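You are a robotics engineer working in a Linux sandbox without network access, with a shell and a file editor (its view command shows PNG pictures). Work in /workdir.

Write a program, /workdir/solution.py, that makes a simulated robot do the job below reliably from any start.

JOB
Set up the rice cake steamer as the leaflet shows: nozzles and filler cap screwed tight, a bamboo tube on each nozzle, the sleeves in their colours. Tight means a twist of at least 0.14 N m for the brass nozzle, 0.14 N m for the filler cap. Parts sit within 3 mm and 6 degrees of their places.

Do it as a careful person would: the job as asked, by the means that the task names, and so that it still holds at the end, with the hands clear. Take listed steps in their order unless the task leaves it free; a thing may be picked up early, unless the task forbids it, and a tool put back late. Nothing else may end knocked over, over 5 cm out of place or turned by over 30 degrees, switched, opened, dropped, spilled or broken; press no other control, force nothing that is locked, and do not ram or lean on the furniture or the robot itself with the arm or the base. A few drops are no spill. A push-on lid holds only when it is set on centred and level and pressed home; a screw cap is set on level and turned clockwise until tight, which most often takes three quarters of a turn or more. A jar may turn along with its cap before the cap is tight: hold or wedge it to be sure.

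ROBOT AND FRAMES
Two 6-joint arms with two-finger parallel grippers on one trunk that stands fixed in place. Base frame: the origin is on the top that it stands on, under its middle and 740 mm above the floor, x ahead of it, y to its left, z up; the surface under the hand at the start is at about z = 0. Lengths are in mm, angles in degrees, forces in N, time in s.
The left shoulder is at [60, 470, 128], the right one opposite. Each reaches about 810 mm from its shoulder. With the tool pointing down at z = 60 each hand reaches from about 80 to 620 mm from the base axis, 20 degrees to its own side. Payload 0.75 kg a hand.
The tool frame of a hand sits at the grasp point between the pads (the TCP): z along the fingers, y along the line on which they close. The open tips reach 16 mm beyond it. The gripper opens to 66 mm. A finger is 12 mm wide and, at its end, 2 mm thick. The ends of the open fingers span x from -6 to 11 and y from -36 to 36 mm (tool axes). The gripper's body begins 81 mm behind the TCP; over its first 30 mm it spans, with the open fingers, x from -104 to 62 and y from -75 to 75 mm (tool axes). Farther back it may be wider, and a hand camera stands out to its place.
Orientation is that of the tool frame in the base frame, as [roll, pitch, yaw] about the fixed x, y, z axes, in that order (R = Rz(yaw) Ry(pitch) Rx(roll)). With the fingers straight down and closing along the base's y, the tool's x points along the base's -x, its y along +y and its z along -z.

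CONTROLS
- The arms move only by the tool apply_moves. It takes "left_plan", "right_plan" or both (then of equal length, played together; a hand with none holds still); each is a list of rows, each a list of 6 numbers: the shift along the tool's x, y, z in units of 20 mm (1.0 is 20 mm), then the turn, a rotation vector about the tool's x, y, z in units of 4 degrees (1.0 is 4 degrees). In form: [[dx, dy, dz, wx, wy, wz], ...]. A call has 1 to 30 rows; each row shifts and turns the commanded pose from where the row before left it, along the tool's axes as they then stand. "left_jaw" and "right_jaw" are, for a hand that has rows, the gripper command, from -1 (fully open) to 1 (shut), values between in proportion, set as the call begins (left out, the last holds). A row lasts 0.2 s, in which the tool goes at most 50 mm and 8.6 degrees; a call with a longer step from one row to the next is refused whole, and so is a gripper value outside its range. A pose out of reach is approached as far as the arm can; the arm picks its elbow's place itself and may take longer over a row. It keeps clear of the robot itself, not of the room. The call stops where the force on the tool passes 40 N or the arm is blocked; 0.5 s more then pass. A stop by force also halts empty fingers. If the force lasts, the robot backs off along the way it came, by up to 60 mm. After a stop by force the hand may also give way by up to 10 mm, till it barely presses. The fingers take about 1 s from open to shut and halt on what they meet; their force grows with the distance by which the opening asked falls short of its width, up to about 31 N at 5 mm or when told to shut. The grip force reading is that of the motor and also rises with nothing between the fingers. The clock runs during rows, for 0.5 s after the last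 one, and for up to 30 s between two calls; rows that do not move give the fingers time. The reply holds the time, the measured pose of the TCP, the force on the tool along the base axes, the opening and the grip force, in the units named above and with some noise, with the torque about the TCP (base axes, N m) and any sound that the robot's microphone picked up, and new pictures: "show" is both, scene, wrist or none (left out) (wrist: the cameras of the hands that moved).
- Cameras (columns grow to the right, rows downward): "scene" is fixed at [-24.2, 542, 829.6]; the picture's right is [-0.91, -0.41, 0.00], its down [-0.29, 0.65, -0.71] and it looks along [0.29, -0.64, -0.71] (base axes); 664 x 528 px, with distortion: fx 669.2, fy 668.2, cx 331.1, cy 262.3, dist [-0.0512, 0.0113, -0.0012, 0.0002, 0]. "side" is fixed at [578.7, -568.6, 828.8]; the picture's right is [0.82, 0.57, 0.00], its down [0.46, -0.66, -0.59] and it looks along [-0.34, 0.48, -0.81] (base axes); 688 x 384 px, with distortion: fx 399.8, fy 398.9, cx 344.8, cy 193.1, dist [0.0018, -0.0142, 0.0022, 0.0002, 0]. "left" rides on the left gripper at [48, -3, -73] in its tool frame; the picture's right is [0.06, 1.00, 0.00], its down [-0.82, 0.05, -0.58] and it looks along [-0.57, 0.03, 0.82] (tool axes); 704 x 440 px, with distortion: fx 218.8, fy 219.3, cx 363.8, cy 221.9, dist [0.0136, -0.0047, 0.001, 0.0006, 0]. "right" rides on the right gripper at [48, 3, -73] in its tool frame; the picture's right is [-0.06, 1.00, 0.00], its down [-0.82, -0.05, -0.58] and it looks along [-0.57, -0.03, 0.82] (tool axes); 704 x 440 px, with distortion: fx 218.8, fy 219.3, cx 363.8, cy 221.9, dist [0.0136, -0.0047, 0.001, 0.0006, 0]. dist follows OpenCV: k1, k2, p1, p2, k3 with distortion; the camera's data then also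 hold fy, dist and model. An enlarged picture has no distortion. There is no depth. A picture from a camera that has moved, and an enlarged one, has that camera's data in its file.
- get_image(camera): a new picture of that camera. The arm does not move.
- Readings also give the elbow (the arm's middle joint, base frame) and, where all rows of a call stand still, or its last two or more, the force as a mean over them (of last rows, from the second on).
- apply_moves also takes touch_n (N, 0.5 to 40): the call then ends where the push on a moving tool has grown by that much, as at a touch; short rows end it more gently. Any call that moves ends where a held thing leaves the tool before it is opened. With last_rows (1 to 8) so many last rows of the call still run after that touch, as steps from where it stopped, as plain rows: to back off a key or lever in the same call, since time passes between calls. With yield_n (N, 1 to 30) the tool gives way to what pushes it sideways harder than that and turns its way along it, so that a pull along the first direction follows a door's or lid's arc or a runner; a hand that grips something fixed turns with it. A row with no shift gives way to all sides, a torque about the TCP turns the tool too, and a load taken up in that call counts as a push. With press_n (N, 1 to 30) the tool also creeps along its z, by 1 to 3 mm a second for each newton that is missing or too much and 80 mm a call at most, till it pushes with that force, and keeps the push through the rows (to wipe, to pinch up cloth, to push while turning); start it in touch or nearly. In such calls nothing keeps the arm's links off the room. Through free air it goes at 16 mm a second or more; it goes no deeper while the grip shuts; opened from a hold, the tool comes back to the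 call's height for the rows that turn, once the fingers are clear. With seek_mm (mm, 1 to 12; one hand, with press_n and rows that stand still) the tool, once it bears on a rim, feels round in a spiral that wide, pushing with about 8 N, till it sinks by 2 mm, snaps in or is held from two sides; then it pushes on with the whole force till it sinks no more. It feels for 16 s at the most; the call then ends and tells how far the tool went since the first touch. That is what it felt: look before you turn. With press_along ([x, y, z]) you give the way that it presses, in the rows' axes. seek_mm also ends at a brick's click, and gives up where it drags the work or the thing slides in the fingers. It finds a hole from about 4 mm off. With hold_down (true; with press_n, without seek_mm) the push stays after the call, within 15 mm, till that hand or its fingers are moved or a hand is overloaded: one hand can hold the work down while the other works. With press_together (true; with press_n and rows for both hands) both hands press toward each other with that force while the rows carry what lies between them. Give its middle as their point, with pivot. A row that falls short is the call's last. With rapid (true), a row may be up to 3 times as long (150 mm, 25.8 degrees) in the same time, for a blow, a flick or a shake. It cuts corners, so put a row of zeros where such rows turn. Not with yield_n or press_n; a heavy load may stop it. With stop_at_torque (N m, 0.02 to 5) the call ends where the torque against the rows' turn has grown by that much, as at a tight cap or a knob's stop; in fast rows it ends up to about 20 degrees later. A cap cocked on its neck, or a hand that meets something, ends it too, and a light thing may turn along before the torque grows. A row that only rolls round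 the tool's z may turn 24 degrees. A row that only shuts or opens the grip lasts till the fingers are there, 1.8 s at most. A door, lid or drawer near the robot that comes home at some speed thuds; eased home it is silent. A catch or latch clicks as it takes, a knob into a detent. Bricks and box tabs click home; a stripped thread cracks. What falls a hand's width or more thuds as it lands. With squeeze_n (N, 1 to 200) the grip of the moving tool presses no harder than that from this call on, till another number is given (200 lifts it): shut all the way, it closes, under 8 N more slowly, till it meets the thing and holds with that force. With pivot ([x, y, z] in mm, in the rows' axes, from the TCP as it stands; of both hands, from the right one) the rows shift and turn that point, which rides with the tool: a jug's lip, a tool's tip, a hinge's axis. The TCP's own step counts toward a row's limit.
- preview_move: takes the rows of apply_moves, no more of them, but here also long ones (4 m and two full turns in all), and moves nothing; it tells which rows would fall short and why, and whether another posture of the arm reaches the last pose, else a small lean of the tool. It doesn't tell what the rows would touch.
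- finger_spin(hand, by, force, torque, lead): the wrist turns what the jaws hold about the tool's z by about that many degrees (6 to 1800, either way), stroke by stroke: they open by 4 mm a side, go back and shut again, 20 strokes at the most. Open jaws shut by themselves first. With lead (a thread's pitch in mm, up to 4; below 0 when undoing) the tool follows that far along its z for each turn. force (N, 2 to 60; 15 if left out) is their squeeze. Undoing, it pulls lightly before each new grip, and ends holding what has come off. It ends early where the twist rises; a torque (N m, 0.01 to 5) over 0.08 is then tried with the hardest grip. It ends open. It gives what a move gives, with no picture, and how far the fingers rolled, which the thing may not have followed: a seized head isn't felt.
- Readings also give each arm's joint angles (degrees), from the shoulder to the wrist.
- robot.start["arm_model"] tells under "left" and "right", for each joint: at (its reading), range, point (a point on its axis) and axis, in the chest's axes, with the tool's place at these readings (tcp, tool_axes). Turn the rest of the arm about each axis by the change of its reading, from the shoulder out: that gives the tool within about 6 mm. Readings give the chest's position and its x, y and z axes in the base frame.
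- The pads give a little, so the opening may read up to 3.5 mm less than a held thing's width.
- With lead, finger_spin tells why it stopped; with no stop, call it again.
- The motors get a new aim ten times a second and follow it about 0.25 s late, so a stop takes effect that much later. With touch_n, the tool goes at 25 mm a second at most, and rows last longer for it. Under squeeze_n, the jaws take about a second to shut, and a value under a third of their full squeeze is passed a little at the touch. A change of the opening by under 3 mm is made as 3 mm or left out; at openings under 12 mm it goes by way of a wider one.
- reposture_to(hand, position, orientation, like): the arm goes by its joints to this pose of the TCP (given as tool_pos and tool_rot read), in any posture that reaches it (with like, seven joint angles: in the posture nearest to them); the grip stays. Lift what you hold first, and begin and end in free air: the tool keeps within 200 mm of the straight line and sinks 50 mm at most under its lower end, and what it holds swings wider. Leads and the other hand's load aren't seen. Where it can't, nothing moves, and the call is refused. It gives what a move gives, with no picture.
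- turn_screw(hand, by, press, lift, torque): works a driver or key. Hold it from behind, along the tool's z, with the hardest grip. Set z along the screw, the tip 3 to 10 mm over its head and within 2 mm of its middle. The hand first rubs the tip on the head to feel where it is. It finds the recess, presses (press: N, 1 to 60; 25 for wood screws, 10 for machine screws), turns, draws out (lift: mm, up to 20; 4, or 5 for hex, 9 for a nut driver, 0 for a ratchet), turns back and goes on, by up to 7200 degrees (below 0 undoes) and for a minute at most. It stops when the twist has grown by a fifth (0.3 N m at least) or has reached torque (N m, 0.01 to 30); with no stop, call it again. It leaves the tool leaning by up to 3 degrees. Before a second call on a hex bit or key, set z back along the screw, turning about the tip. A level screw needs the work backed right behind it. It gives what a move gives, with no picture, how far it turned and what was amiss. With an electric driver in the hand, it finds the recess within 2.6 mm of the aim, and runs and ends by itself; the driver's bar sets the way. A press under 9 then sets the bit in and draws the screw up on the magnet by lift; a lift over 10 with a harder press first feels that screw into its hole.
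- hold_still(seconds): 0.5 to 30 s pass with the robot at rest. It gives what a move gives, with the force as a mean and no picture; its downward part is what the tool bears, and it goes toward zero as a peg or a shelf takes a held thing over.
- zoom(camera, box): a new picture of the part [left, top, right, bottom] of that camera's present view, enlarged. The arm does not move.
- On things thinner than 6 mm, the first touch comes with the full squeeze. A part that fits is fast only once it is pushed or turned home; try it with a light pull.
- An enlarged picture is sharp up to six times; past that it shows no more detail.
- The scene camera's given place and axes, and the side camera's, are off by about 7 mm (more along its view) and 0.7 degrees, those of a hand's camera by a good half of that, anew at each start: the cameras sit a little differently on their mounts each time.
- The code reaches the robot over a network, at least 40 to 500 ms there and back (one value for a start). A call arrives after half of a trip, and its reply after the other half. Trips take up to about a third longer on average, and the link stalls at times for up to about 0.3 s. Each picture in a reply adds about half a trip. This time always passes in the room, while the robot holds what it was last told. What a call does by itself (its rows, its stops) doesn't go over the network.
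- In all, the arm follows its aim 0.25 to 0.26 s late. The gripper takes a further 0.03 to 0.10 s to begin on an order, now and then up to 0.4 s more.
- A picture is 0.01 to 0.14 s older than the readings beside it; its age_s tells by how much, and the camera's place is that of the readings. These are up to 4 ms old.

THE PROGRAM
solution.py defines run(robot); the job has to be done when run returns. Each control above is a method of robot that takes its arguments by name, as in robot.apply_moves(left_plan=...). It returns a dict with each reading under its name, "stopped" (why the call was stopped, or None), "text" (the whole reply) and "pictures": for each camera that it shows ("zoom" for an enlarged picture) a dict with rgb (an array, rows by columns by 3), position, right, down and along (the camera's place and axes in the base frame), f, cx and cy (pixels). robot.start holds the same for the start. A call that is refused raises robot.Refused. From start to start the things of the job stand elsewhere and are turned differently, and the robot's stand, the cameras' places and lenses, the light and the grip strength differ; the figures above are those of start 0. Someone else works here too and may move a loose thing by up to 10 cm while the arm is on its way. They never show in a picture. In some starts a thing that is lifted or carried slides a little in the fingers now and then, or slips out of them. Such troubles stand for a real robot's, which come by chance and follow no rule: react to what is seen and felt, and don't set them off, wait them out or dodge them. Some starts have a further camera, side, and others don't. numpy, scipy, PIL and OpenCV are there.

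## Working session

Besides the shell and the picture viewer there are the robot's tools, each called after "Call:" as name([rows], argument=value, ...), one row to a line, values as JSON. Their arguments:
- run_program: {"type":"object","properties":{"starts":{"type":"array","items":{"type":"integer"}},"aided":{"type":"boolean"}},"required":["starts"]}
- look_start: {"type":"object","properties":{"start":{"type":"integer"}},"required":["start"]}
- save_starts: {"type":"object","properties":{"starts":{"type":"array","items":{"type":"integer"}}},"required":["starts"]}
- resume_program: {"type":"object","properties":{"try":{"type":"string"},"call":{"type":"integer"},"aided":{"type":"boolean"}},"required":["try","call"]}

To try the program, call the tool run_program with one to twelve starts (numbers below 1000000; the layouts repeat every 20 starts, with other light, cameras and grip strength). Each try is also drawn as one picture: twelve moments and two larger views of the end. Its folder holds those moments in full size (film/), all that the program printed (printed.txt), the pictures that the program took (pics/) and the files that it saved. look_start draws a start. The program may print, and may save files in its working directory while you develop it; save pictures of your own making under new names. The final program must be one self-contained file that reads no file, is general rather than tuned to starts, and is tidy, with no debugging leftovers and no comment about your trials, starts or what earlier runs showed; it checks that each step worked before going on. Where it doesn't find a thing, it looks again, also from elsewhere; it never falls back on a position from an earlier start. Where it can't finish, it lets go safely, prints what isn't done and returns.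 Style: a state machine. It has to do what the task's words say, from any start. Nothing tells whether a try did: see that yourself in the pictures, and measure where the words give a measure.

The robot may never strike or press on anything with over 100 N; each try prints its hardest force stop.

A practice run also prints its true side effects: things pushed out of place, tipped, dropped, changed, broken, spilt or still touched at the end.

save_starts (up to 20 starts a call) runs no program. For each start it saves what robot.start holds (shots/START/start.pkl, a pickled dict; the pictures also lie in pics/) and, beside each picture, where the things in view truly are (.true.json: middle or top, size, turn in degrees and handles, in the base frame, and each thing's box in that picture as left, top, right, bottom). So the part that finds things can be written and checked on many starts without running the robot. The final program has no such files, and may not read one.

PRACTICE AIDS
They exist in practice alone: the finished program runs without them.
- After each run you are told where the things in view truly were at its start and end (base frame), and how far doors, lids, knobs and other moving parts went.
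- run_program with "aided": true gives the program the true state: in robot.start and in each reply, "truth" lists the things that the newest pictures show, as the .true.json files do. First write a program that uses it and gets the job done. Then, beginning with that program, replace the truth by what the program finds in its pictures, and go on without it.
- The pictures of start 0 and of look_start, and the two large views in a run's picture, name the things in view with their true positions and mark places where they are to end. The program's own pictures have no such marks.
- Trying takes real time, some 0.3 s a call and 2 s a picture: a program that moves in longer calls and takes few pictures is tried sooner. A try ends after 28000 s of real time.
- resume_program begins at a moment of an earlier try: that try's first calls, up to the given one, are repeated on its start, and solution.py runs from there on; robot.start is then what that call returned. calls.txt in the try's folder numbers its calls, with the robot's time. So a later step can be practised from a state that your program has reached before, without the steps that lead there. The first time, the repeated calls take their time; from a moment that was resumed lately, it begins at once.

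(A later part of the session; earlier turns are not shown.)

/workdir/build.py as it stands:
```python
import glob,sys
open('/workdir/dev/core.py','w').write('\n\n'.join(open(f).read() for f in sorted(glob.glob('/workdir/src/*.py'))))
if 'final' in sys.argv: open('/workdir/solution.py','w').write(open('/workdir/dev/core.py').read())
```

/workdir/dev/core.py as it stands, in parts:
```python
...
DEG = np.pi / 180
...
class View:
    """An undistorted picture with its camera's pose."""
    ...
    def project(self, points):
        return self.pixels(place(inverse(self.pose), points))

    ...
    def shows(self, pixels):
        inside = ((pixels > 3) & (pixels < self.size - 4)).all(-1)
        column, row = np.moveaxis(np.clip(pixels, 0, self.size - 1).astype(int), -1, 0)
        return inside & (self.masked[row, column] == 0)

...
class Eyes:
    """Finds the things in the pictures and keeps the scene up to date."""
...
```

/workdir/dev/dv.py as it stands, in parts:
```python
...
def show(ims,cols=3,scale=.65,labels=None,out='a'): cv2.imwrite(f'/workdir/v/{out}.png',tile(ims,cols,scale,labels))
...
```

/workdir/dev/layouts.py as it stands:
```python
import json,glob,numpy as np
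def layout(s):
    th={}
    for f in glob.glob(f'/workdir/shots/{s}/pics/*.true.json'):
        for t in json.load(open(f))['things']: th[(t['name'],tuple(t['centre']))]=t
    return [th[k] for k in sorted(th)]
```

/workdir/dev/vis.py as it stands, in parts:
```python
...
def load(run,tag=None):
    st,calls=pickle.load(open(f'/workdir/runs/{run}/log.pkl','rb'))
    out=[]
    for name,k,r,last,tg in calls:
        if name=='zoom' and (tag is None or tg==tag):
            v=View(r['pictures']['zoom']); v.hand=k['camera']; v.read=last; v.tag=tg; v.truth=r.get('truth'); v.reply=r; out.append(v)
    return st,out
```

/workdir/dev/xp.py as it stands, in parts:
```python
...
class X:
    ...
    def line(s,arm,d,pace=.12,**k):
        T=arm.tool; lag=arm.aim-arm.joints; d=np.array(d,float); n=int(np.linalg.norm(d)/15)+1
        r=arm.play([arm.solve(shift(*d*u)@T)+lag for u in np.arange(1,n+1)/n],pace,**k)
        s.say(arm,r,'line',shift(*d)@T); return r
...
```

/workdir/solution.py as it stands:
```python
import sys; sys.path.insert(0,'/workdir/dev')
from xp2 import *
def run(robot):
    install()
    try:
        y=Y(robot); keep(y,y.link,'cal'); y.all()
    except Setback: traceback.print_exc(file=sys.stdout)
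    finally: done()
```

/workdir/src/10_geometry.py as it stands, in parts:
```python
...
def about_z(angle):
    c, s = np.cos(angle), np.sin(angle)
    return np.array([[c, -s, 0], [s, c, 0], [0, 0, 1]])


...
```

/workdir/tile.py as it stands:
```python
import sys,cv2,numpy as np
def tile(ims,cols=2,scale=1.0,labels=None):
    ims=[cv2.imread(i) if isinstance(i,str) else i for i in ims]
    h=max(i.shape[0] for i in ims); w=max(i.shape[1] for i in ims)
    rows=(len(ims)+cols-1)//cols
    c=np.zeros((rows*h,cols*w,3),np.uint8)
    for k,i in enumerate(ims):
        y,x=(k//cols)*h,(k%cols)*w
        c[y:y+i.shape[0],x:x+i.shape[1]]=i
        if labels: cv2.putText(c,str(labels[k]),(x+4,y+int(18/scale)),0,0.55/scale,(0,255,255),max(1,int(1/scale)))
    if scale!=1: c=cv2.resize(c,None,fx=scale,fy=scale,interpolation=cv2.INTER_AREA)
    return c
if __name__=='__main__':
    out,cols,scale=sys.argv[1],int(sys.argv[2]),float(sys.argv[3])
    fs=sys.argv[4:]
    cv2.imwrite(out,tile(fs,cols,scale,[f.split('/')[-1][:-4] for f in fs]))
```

View /workdir/v/a.png

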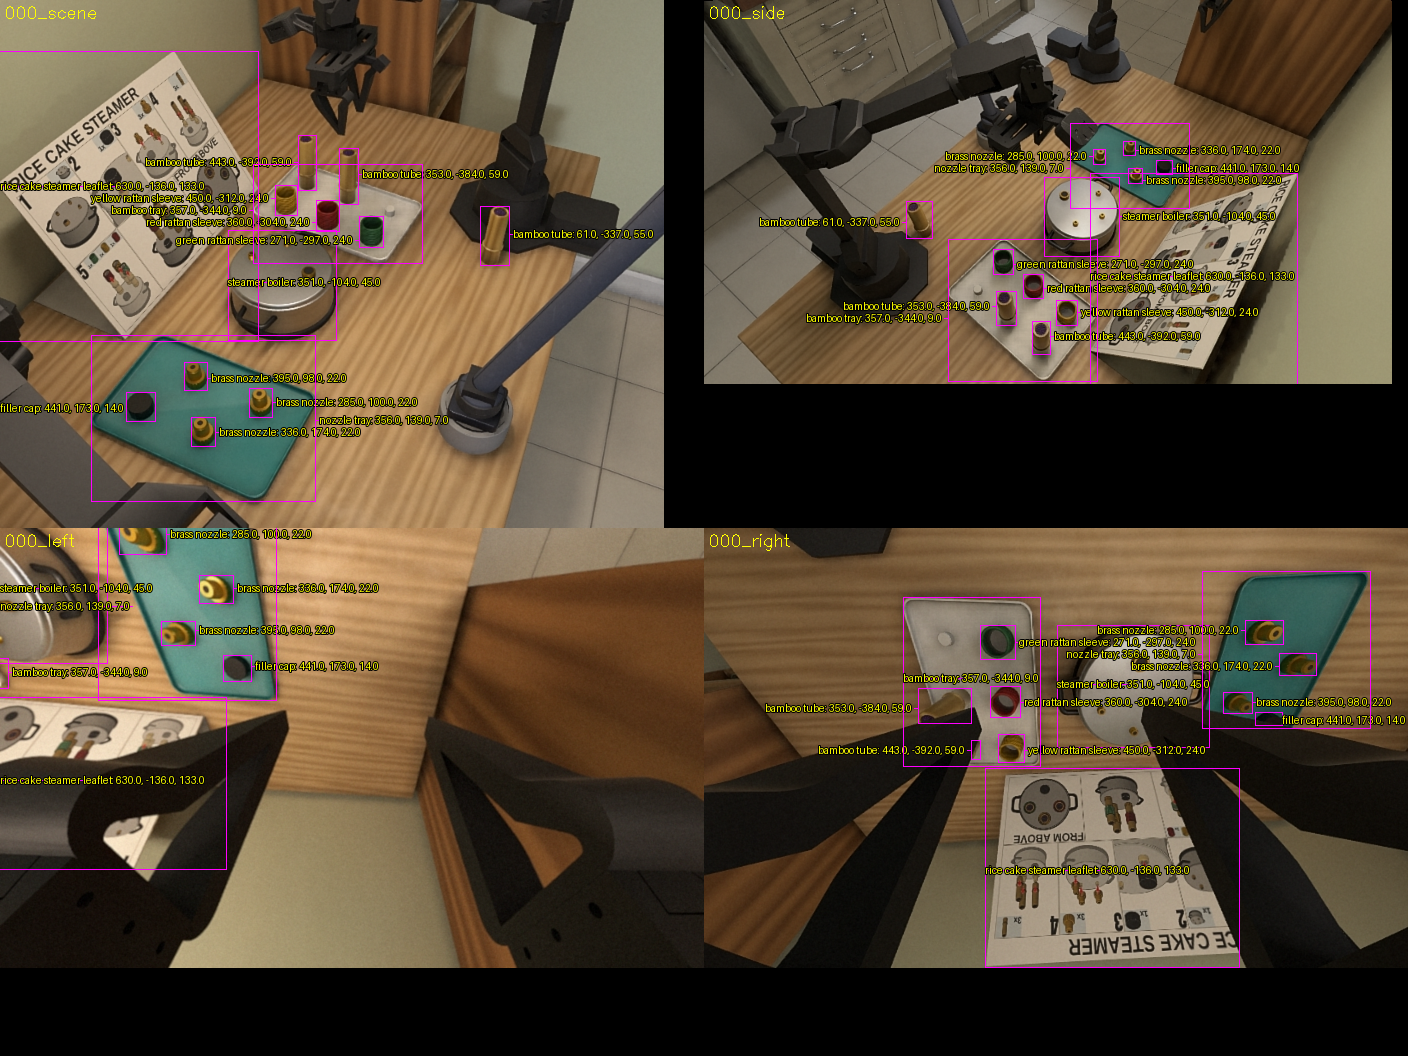

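```bash
cd /workdir && ls runs/017_start3 | head -30; grep -E '^ *(=====|>|KEPT)' runs/017_start3/printed.txt | cut -c1-60 | paste -sd'|' | cut -c1-4000; echo; sed -n 1,14p runs/017_start7/printed.txt | cut -c1-200
```

```text
cal.pkl
calls.txt
done_cap3.pkl
done_nozzle1.pkl
done_nozzle2.pkl
film
film.png
over_cap3.pkl
over_nozzle1.pkl
over_nozzle2.pkl
pics
printed.txt
solution.py
views.pkl
KEPT cal call 26|===== cap 3 None|> take #26 t50 left cap|  > sight #27 t52 left cap|  > grasp #31 t58 left cap|> hover #36 t64 left|  > sight_boiler #37 t69 left|  > sight_held #38 t69 left|> sight_seat #39 t69 left|KEPT over_cap3 call 40|> enter #40 t69 left|> screw #46 t77 left cap|  > release #47 t81 left|  > grasp #53 t90 left cap|  > release #55 t96 left|  > grasp #61 t105 left cap|  > release #63 t110 left|  > grasp #67 t117 left cap|  > tighten #69 t121 left|  > release #75 t127 left|> withdraw #77 t129 left cap|> sight_boiler #80 t132 left|KEPT done_cap3 call 82|===== nozzle 2 None|> take #82 t132 left nozzle|  > sight #83 t135 left nozzle|  > grasp #87 t141 left nozzle|> hover #92 t148 left|  > sight_boiler #93 t151 left|  > sight_held #94 t151 left|> put_down #95 t151 left|  > release #102 t160 left|    > withdraw #104 t162 left nozzle|> take #106 t165 right nozzle|  > sight #108 t172 right nozzle|  > grasp #113 t178 right nozzle|> hover #118 t186 right|  > sight_boiler #120 t193 right|  > sight_held #121 t193 right|> sight_seat #122 t193 right|KEPT over_nozzle2 call 123|> enter #123 t193 right|> screw #128 t200 right nozzle|  > release #129 t205 right|  > grasp #134 t212 right nozzle|  > release #136 t219 right|  > grasp #141 t227 right nozzle|  > release #143 t233 right|  > grasp #149 t242 right nozzle|  > release #151 t248 right|  > grasp #155 t255 right nozzle|  > tighten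 #157 t260 right|  > release #164 t267 right|> withdraw #166 t269 right nozzle|> sight_boiler #169 t273 right|KEPT done_nozzle2 call 171|===== nozzle 1 None|> take #171 t273 left nozzle|  > sight #173 t278 left nozzle|  > grasp #177 t285 left nozzle|> hover #182 t291 left|  > sight_boiler #183 t297 left|  > sight_held #184 t297 left|> sight_seat #185 t297 left|KEPT over_nozzle1 call 186|> enter #186 t297 left|> screw #191 t303 left nozzle|  > release #192 t309 left|  > grasp #198 t317 left nozzle|  > release #200 t323 left|  > grasp #206 t332 left nozzle|  > release #208 t339 left|  > grasp #212 t345 left nozzle|  > release #214 t351 left|  > grasp #218 t358 left nozzle|  > tighten #220 t362 left|  > release #231 t374 left|> withdraw #233 t376 left nozzle|> sight_boiler #236 t380 left|KEPT done_nozzle1 call 238|===== nozzle 0 None|> take #238 t380 left nozzle|  > sight #239 t383 left nozzle|  > grasp #243 t389 left nozzle

travel l [249.3 400.8 299.2] F[ 4. -2.  6.] tw0.01 o66.0 [-20. -27. 100.   0. 107.  -0.]
travel r [ 251.6 -399.4  299.3] F[5. 2. 6.] tw-0.05 o66.0 [ 20. -27. 100.   0. 107.   0.]
travel l [343.8  17.1 238.4] F[-7. 11. -5.] tw-0.04 o66.0 [-58.  23.  56.  -1.  81.   2.]
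fit #4 0.54 n54 rot [-0.  0. -0.] d [-0.2 -0.1  3.2] at [ 6.6 -5.  -4.5] tilt 0.0 | brass nozzle [255. 176.  19.] tilt 0
fit #4 0.54 n54 rot [0. 0. 0.] d [-0.3  0.2  2.4] at [ 6.9  1.3 -5.2] tilt 0.0 | brass nozzle [254. 170.  20.] tilt 0
fit #4 0.97 n54 rot [ 0.  0. -0.] d [-2.2  1.7  6.9] at [ 3.4 -1.9  4.1] tilt 0.0 | brass nozzle [258. 173.  11.] tilt 0
fit #4 0.97 n54 rot [ 0.  0. -0.] d [-2.4 -1.5  6.9] at [ 3.4 -1.9  4.1] tilt 0.0 | brass nozzle [258. 173.  11.] tilt 0
fit #4 0.97 n54 rot [ 0.  0. -0.] d [-1.1  0.1  2. ] at [ 3.4 -1.9  4.1] tilt 0.0 | brass nozzle [258. 173.  11.] tilt 0
fit #4 0.46 n54 rot [ 0. -0. -0.] d [-0.4  0.4  0.5] at [0.  6.3 0.3] tilt 0.0 | brass nozzle [261. 165.  14.] tilt 0
fit #4 0.97 n54 rot [ 0.  0. -0.] d [ 0.8 -0.8 -2.6] at [ 3.4 -1.9  4.1] tilt 0.0 | brass nozzle [258. 173.  11.] tilt 0
fit #4 0.53 n54 rot [-0.  0.  0.] d [-0.  -0.2 -1.2] at [1.5 5.9 4.6] tilt 0.0 | brass nozzle [260. 165.  10.] tilt 0
fit #4 0.67 n54 rot [-0.  0.  0.] d [-0.3 -0.2 -0. ] at [ 0.6  0.7 11.3] tilt 0.0 | brass nozzle [261. 170.   3.] tilt 0
fit #4 0.56 n54 rot [ 0.  0. -0.] d [-0.1  1.  -2.1] at [ 1.3 -3.7  9.5] tilt 0.0 | brass nozzle [260. 175.   5.] tilt 0
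fingers 0.97 [ 3.36 -1.87  4.12]
```

```bash
cd /workdir && sed -n 15,200p runs/017_start2/printed.txt | cut -c1-170 | tail -130
```

```text
fit #19 0.96 n258 rot [0.5 0.6 0.6] d [-1.6 -1.   1. ] at [259.9  57.8   0.1] tilt 0.8 | steamer boiler [ 6. -2.  6.] tilt 0
fit #19 0.25 n258 rot [ 0.5 -2.3  1.8] d [-0.5 -0.9 -0.1] at [269.7  63.2   7.5] tilt 2.4 | steamer boiler [-2. -8. -1.] tilt 0
right 0.96 True [ 0.51  0.58  0.57 -4.1   0.65  0.12] [ 85.   3.  94. -27.  59.  57.]
travel r [226.   52.8 193.9] F[ -4. -19.  -7.] tw0.00 o66.0 [ 80.  39.  39. -18.  96.  78.]
fit #21 0.93 n234 rot [-0.2  0.   0. ] d [-0.4  0.4 -0.3] at [264.8  53.8  -0.3] tilt 0.2 | steamer boiler [1. 1. 7.] tilt 0
fit #21 0.28 n243 rot [ 2.6  0.2 -1.6] d [-0.8 -2.5 -2.7] at [271.2  58.6   2.2] tilt 2.6 | steamer boiler [-5. -2.  4.] tilt 0
right 0.93 True [-0.15  0.02  0.03 -0.45 -1.05 -0.32] [ 80.  39.  39. -18.  96.  78.]
travel r [356.6 -16.1 210.4] F[3. 3. 2.] tw-0.06 o66.0 [ 44.  43.  31.  38. 104. -83.]
fit #23 0.97 n258 rot [-0.   0.2  0. ] d [ 0.3  0.2 -0.2] at [264.7  55.2   0.8] tilt 0.2 | steamer boiler [ 1. -0.  6.] tilt 0
right 0.97 True [-0.04  0.21  0.03 -0.27  0.77  0.81] [ 44.  43.  31.  38. 104. -83.]
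travel r [352.1 -13.1 209.6] F[14. 14.  6.] tw-0.04 o66.0 [ 44.  43.  30.  38. 104. -82.]
fit #25 0.97 n258 rot [-0.   0.1  0.1] d [-0.   0.1  0.1] at [265.8  54.9   0.1] tilt 0.1 | steamer boiler [0. 0. 6.] tilt 0
right 0.97 True [-0.03  0.06  0.06 -0.03  0.15  0.13] [ 44.  43.  30.  38. 104. -82.]
  errors [-0.07  0.29 -0.4  -1.71  2.09 -2.51  0.05 -0.14 -0.03  4.89  0.07 -3.89  0.19  2.28 -1.23] boiler [ -0.79 266.06  54.84]
travel r [ 245.2 -404.5  301.7] F[5. 2. 6.] tw0.07 o66.0 [ 20. -27. 100.   0. 107.   0.]
KEPT cal call 26
===== cap 3 None
  plan left 0 0.7 1.4
> take #26 t59 left cap
  travel l [373.9 323.1  78.1] F[ 2. -0.  5.] tw-0.07 o52.0 [-24.   3. 114.  -4.  63.   2.]
  > sight #27 t61 left cap
    fit #28 0.73 n202 rot [-0.  0.  0.] d [ 0.7  0.4 -1.4] at [372.7 323.4   2.6] tilt 0.0 | filler cap [-1. -0.  2.] tilt 0
  glide l [373.3 323.9  36.7] F[ 1. -0.  4.] tw-0.02 o52.0 miss [0.6 0.5 0.6] rot [ 0.  -0.1 -0.2] 
  glide l [373.9 323.   22. ] F[2. 0. 4.] tw-0.06 o52.0 miss [ 1.2 -0.4  0.3] rot [0.2 0.3 0.1] 
  glide l [370.7 323.4  15.4] F[ 1. -1.  5.] tw-0.05 o52.0 miss [-2.   0.   0.8] rot [-0.1 -0.   0.1] 
  glide l [372.6 322.9  15. ] F[-8.  3. -0.] tw0.04 o52.0 miss [-0.1 -0.5  0.3] rot [-0.1  0.   0. ] 
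  > grasp #32 t70 left cap
    jaws 0 l [373.5 322.6  14.8] F[-4.  2.  0.] tw0.05 o36.8
  glide l [373.8 322.7  15.5] F[-1.  0. -6.] tw-0.08 o36.8 miss [ 0.3  0.2 -3.3] rot [0.1 0.  0. ] 
  glide l [374.2 322.3  20.6] F[ 1.  0. -8.] tw-0.03 o36.8 miss [ 0.7 -0.2 -4.1] rot [ 0.1  0.2 -0. ] 
  glide l [373.6 322.6  28.7] F[ 0. -0. -8.] tw-0.02 o36.8 miss [ 0.1  0.1 -4.1] rot [0.2 0.2 0. ] 
> hover #37 t78 left
  travel l [217.6  57.6 150.9] F[-4. 10. -4.] tw-0.02 o36.8 [ -68.   16.   80.   -4.   84. -150.]
  > sight_boiler #38 t83 left
    fit #39 0.94 n150 rot [-0.   0.1  0. ] d [-0.4  0.  -0.1] at [265.6  54.8  -0.1] tilt 0.1 | steamer boiler [0. 0. 6.] tilt 0
  > sight_held #39 t83 left
    fit #40 0.86 n131 rot [-0.2  0.  -0. ] d [-0.1  0.7 -0.1] at [216.7  57.  138.8] tilt 0.6 | filler cap [ 0. -1.  0.] tilt 1
> sight_seat #40 t83 left
  fit #41 0.61 n71 rot [-0. -0.  0.] d [0.1 0.1 0.1] at [217.5  55.5   0.1] tilt 0.1 | steamer boiler [48. -1.  0.] tilt 0
KEPT over_cap3 call 41
> enter #41 t83 left
  glide l [218.6  56.7 117.3] F[ 1. -1.  4.] tw-0.01 o36.8 miss [0.8 0.8 1. ] rot [ 0.5 -0.3  0.1] 
  glide l [218.3  56.5 109.9] F[ 0. -2.  5.] tw-0.00 o36.8 miss [0.4 0.5 0.6] rot [-0.1 -0.1 -0. ] 
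  glide l [218.2  55.5 104.2] F[0. 0. 4.] tw0.00 o36.8 miss [ 0.3 -0.5 -0.1] rot [-0.   0.2 -0.1] 
  glide l [218.4  55.9  97.1] F[ 0. -1.  4.] tw-0.03 o36.8 miss [ 0.4 -0.1 -0.1] rot [ 0.1  0.2 -0. ] 
  glide l [218.6  56.4  96.3] F[ 3. -8.  6.] tw0.03 o36.8 miss [ 0.7  0.4 -1. ] rot [0.2 0.2 0.1] f3
entered, left -1.0396114080832461
> screw #46 t93 left cap
  roll 311.6 q6 161.1 l [217.5  57.   94.4] F[-1.  0.  5.] tw0.05 o36.8
  > release #47 t99 left
    jaws 52.0 l [217.4  56.5  94.7] F[-3.  8. -2.] tw0.01 o51.6
  roll -323.8 q6 -161.7 l [218.1  55.8  94.8] F[-2.  6. -1.] tw0.01 o51.6
  glide l [218.6  55.4  94.8] F[ 2. -4.  1.] tw-0.01 o51.6 miss [ 1.  -0.2 -0.5] rot [-0.1  0.1 -0. ] 
  glide l [217.7  55.1  94.6] F[ 0. -0. -1.] tw0.01 o51.6 miss [ 0.1 -0.5 -0.7] rot [-0.1  0.1 -0. ] 
  > grasp #52 t109 left cap
    jaws 0 l [217.7  55.2  94.7] F[ 2. -2.  0.] tw-0.01 o37.0
  roll 324.0 q6 160.9 l [218.2  56.   93. ] F[-0.  0.  1.] tw0.06 o37.0
  > release #54 t117 left
    jaws 52.0 l [218.1  56.   93. ] F[-1.  4.  0.] tw0.04 o52.0
  roll -323.6 q6 -161.8 l [217.4  56.6  92.5] F[-1.  4. -0.] tw-0.01 o52.0
  glide l [217.2  55.4  92.9] F[-1.  3. -1.] tw-0.02 o52.0 miss [-0.4 -0.1 -0.7] rot [ 0.1  0.  -0. ] 
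  > grasp #58 t126 left cap
    jaws 0 l [217.5  54.6  93.9] F[-4. 10.  1.] tw0.03 o36.4
  roll 323.7 q6 161.3 l [216.7  53.8  92.2] F[-1.  0. -1.] tw-0.01 o36.4
  > release #60 t132 left
    jaws 52.0 l [216.9  54.   92.1] F[ 3. -3.  1.] tw0.02 o52.4
  roll -323.8 q6 -161.6 l [214.7  53.6  92. ] F[-3.  5. -0.] tw-0.05 o52.4
  glide l [217.2  54.7  90.2] F[ 4. -7.  3.] tw0.08 o52.4 miss [-0.3 -0.8 -1.5] rot [0.  0.1 0.1] 
  glide l [217.6  56.4  90.4] F[ 2. -6. -1.] tw0.04 o52.4 miss [ 0.   0.8 -1.4] rot [0.3 0.1 0.1] 
  > grasp #65 t141 left cap
    jaws 0 l [215.3  55.8  90.1] F[ 2. -9. -1.] tw-0.04 o36.0
  !! stopped in row 8 (left hand): the torque grew by the amount asked; the commanded pose is now the measured one
  roll 323.2 q6 -40.3 l [214.7  57.8  89.5] F[-1.  4.  0.] tw-0.24 o36.0
  > tighten #67 t147 left
    roll 2.5 q6 -40.3 l [214.8  57.8  89.5] F[ 0. -0.  0.] tw-0.02 o36.0
    roll 2.5 q6 -39.2 l [214.7  57.8  89.5] F[ 0. -0.  1.] tw0.27 o36.0
    roll 1.2 q6 -38.1 l [214.7  57.9  89.5] F[ 2. -6.  2.] tw0.29 o36.0
    roll 1.2 q6 -37.1 l [214.7  57.9  89.5] F[ 0. -1.  0.] tw0.29 o36.0
    roll 1.2 q6 -35.6 l [214.7  57.9  89.4] F[ 2. -7.  6.] tw0.36 o36.0
  > release #72 t154 left
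    jaws 52.0 l [214.8  57.9  88.6] F[ 0. -5.  2.] tw0.05 o52.0
> withdraw #74 t156 left cap
  glide l [214.7  58.4  91.8] F[ 0. -1. -6.] tw-0.04 o52.0 miss [-0.2  0.5 -4.8] rot [ 0.2  0.2 -0.3] 
  glide l [215.3  58.2 111.1] F[ 1. -1. -6.] tw0.01 o52.0 miss [0.5 0.3 0.6] rot [ 0.5  0.1 -0.1] 
travel l [213.4  59.5 154. ] F[ 1. -0. -5.] tw-0.02 o52.0 [-68.  16.  79.  -3.  86. -34.]
> sight_boiler #77 t161 left
  fit #78 0.54 n265 rot [-0.  0. -0.] d [-1.5  0.7 -1. ] at [264.5  55.5  -1. ] tilt 0.0 | steamer boiler [-2.  0.  7.] tilt 0
fit #79 0.74 n208 rot [-0.1 -1.  -0. ] d [-1.7  1.4  0.2] at [215.1  57.6  77.5] tilt 1.0 | filler cap [ 0. -1.  1.] tilt 0
KEPT done_cap3 call 79
===== nozzle 2 None
  plan left 0 0.8 1.9
> take #79 t161 left nozzle
  travel l [214.9 261.   94.2] F[ 5. -6.  2.] tw-0.02 o46.0 [-52. -15. 131.  -4.  64.   3.]
  > sight #80 t165 left nozzle
    fit #81 0.88 n205 rot [-0.   0.1  0. ] d [ 1.   1.3 -0.4] at [210.9 266.2   3.6] tilt 0.1 | brass nozzle [-1. -1.  0.] tilt 0
  glide l [209.4 267.3  51.5] F[ 1. -1.  5.] tw0.01 o46.0 miss [-1.5  1.1 -2.5] rot [-0.4 -0.4 -0. ] 
  glide l [209.9 266.4  54.9] F[-4.  5. -2.] tw-0.03 o46.0 miss [-1.1  0.1  0.9] rot [-0.  -0.1  0.1] 
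  glide l [209.8 265.2  21.1] F[-0. -1.  4.] tw-0.04 o46.0 miss [-1.1 -1.   0. ] rot [ 0.2  0.3 -0.5] 
  glide l [211.7 266.2  13.8] F[ 0. -2.  5.] tw0.07 o46.0 miss [ 0.8  0.  -0.2] rot [ 0.1 -0.1  0.3] 
  > grasp #85 t174 left nozzle
    jaws 0 l [211.9 266.3  13.3] F[ 1. -1.  8.] tw-0.10 o31.2
  glide l [212.9 266.6  15.3] F[ 1. -1. -8.] tw0.05 o31.2 miss [ 1.   0.3 -2.1] rot [-0.  -0.2  0.5] 
  glide l [211.9 268.2  21. ] F[  0.  -0. -10.] tw-0.06 o31.2 miss [-0.   1.9 -2.4] rot [ 0.  -0.1  0.3] 
  glide l [212.6 268.3  28.5] F[ 1. -0. -9.] tw-0.01 o31.2 miss [ 0.7  2.  -2.8] rot [ 0.  -0.   0.2] 
> hover #90 t182 left
  travel l [280.1   6.7 148. ] F[-8. 15. -6.] tw-0.06 o30.8 [ -63.   32.   55.   -4.   93. -150.]
  > sight_boiler #91 t188 left
    fit #92 0.41 n141 rot [-0.   0.  -0.1] d [-1.6  0.4  0.5] at [264.5  55.2   0.5] tilt 0.0 | steamer boiler [-1.  1.  6.] tilt 0
Traceback (most recent call last):
  File "solution.py", line 6, in run
    y=Y(robot); keep(y,y.link,'cal'); y.all()
                                      ~~~~~^^
  File "/workdir/dev/xp2.py", line 56, in all
    if not s.scene.mounted(k,kind): s.mount(kind,k,('red','yellow','green')[k] if kind=='sleeve' else None)
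                                    ~~~~~~~^^^^^^^^^^^^^^^^^^^^^^^^^^^^^^^^^^^^^^^^^^^^^^^^^^^^^^^^^^^^^^^^
  File "/workdir/dev/xp2.py", line 38, in mount
    H.hover(arm,b,rise-12); seat=aligned(s.eyes.sight_seat(arm,site,kind),b.frame); s.cur=arm,part,seat,site
    ~~~~~~~^^^^^^^^^^^^^^^
  File "/workdir/dev/dbg.py", line 18, in new
    try: r=old(*a,**k)
           ~~~^^^^^^^^
  File "/workdir/dev/core.py", line 1056, in hover
    self.eyes.sight_boiler(arm)
    ~~~~~~~~~~~~~~~~~~~~~~^^^^^
  File "/workdir/dev/dbg.py", line 18, in new
    try: r=old(*a,**k)
           ~~~^^^^^^^^
  File "/workdir/dev/core.py", line 937, in sight_boiler
    raise Setback("the boiler is not where it was")
core.Setback: the boiler is not where it was
```

```bash
cd /workdir && python3 build.py && cat > dev/leaf0.py <<'E'
from dv import *
from layouts import layout
ims=[]
def rect(v,c,yaw,s=1.0,lean=37):
    R=about_z((yaw+90)*DEG); u,w=np.meshgrid(np.arange(-230,230,1/s),np.arange(345,-20,-1/s))
    P=np.stack([-96+w*np.sin(lean*DEG),-u,w*np.cos(lean*DEG)],-1)@R.T+[c[0],c[1],0]
    px=v.project(P); im=cv2.remap(v.image,px.astype(np.float32),None,cv2.INTER_CUBIC)
    return np.clip(im,0,255).astype(np.uint8)[:,:,::-1].copy(), v.shows(px)
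for s in range(20):
    st=pickle.load(open(f'/workdir/shots/{s}/start.pkl','rb')); t=[t for t in layout(s) if 'leaflet' in t['name']][0]
    v=View(st['pictures']['scene']); im,_=rect(v,t['centre'],t['yaw'],.75); ims.append(im)
    print(s,t['centre'],t['yaw'],t['size'],np.array(st['pictures']['scene']['position']).round(),list(st['pictures']))
show(ims,4,1,list(range(20)))
E
python3 dev/leaf0.py
```

```text
0 [630.0, -136.0, 133.0] -92.0 [420.0, 193.0, 265.0] [-24. 542. 830.] ['scene', 'right', 'left', 'side']
1 [580.0, -55.0, 133.0] -90.0 [420.0, 193.0, 265.0] [-662.  941. 1125.] ['scene', 'right', 'left', 'side']
2 [567.0, -7.0, 133.0] -90.0 [420.0, 193.0, 265.0] [-385.  956. 1394.] ['scene', 'right', 'left', 'side']
3 [531.0, 22.0, 133.0] -93.0 [420.0, 193.0, 265.0] [-304.  587.  617.] ['scene', 'right', 'left', 'side']
4 [539.0, 39.0, 133.0] -89.0 [420.0, 193.0, 265.0] [-340. -513.  672.] ['scene', 'right', 'left', 'side']
5 [616.0, -48.0, 133.0] -91.0 [420.0, 193.0, 265.0] [-117. -414.  864.] ['scene', 'right', 'left', 'side']
6 [579.0, -26.0, 133.0] -89.0 [420.0, 193.0, 265.0] [-391.  622.  972.] ['scene', 'right', 'left', 'side']
7 [630.0, -6.0, 133.0] -87.0 [420.0, 193.0, 265.0] [-253.  803.  916.] ['scene', 'right', 'left', 'side']
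8 [640.0, 38.0, 133.0] -90.0 [420.0, 193.0, 265.0] [ 534.  685. 1172.] ['scene', 'right', 'left', 'side']
9 [520.0, -77.0, 133.0] -91.0 [420.0, 193.0, 265.0] [-357. -537.  656.] ['scene', 'right', 'left', 'side']
10 [530.0, 14.0, 133.0] -86.0 [420.0, 193.0, 265.0] [-225.  374.  860.] ['scene', 'right', 'left', 'side']
11 [620.0, -3.0, 133.0] -87.0 [420.0, 193.0, 265.0] [-299.  486.  724.] ['scene', 'right', 'left', 'side']
12 [630.0, 57.0, 133.0] -92.0 [420.0, 193.0, 265.0] [ 450. -432.  872.] ['scene', 'right', 'left', 'side']
13 [640.0, 19.0, 133.0] -90.0 [420.0, 193.0, 265.0] [578. 506. 812.] ['scene', 'right', 'left', 'side']
14 [584.0, 34.0, 133.0] -87.0 [420.0, 193.0, 265.0] [-504. 1086. 1167.] ['scene', 'right', 'left', 'side']
15 [588.0, -75.0, 133.0] -88.0 [420.0, 193.0, 265.0] [ 153. -753.  592.] ['scene', 'right', 'left', 'side']
16 [539.0, -47.0, 133.0] -92.0 [420.0, 193.0, 265.0] [-132. -414.  843.] ['scene', 'right', 'left', 'side']
17 [482.0, 12.0, 133.0] -87.0 [420.0, 193.0, 265.0] [-194.  465.  790.] ['scene', 'right', 'left', 'side']
18 [622.0, -35.0, 133.0] -89.0 [420.0, 193.0, 265.0] [ 569. -610.  729.] ['scene', 'right', 'left', 'side']
19 [582.0, -11.0, 133.0] -88.0 [420.0, 193.0, 265.0] [-328. -553.  700.] ['scene', 'right', 'left', 'side']
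```

View /workdir/v/a.png

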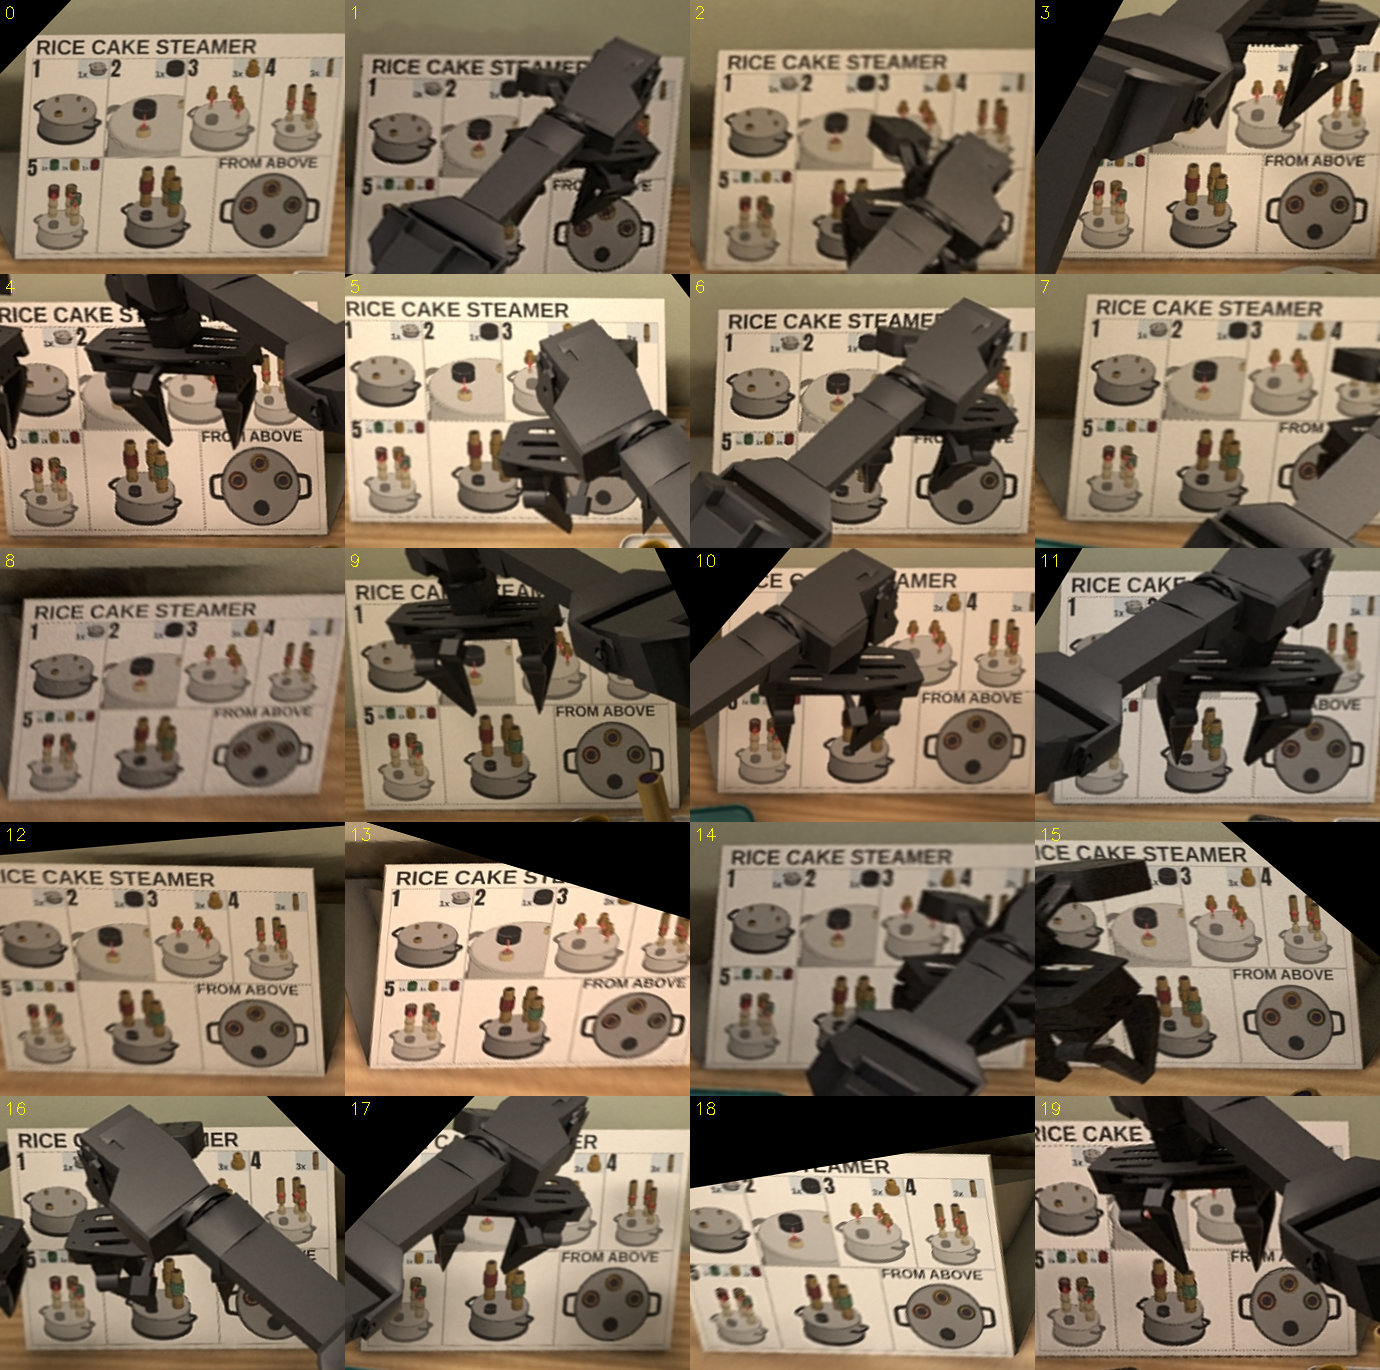

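```bash
cd /workdir
cat > dev/leaf1.py <<'E'
from dv import *
from layouts import layout
ims=[]
def rect(v,c,yaw,s=1.0,lean=30):
    R=about_z((yaw+90)*DEG); u,w=np.meshgrid(np.arange(-230,230,1/s),np.arange(330,-20,-1/s))
    P=np.stack([-96+w*np.sin(lean*DEG),-u,w*np.cos(lean*DEG)],-1)@R.T+[c[0],c[1],0]
    px=v.project(P); im=cv2.remap(v.image,px.astype(np.float32),None,cv2.INTER_CUBIC)
    im=np.clip(im,0,255).astype(np.uint8)[:,:,::-1].copy()
    for a in range(-200,201,50): cv2.line(im,(int((a+230)*s),0),(int((a+230)*s),12),(255,0,0),1); cv2.putText(im,str(a),(int((a+230)*s)-10,24),0,.4,(255,0,0))
    for a in range(0,301,50): cv2.line(im,(0,int((330-a)*s)),(12,int((330-a)*s)),(255,0,0),1); cv2.putText(im,str(a),(14,int((330-a)*s)+4),0,.4,(255,0,0))
    return im
for s,c in ((0,'scene'),(12,'scene'),(13,'scene'),(15,'scene')):
    st=pickle.load(open(f'/workdir/shots/{s}/start.pkl','rb')); t=[t for t in layout(s) if 'leaflet' in t['name']][0]
    v=View(st['pictures'][c]); ims.append(rect(v,t['centre'],t['yaw'],1.4))
show(ims,2,1)
E
python3 dev/leaf1.py; ls runs/002_start0/pics runs/003_start0/pics runs/004_start10/pics | grep png | head -40 | paste -sd' '
```

```text
000_left.png 000_right.png 000_scene.png 000_side.png 001_zoom.png 002_zoom.png 003_zoom.png 004_zoom.png 005_zoom.png 006_zoom.png 007_zoom.png 008_zoom.png 009_zoom.png 010_zoom.png 011_zoom.png 000_left.png 000_right.png 000_scene.png 000_side.png 000_left.png 000_right.png 000_scene.png 000_side.png 004_zoom.png 006_zoom.png 008_zoom.png 011_zoom.png 015_zoom.png 018_zoom.png 020_zoom.png 023_zoom.png 025_zoom.png 027_zoom.png 030_zoom.png 032_zoom.png 037_zoom.png 039_zoom.png 044_zoom.png 046_zoom.png 051_zoom.png
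```

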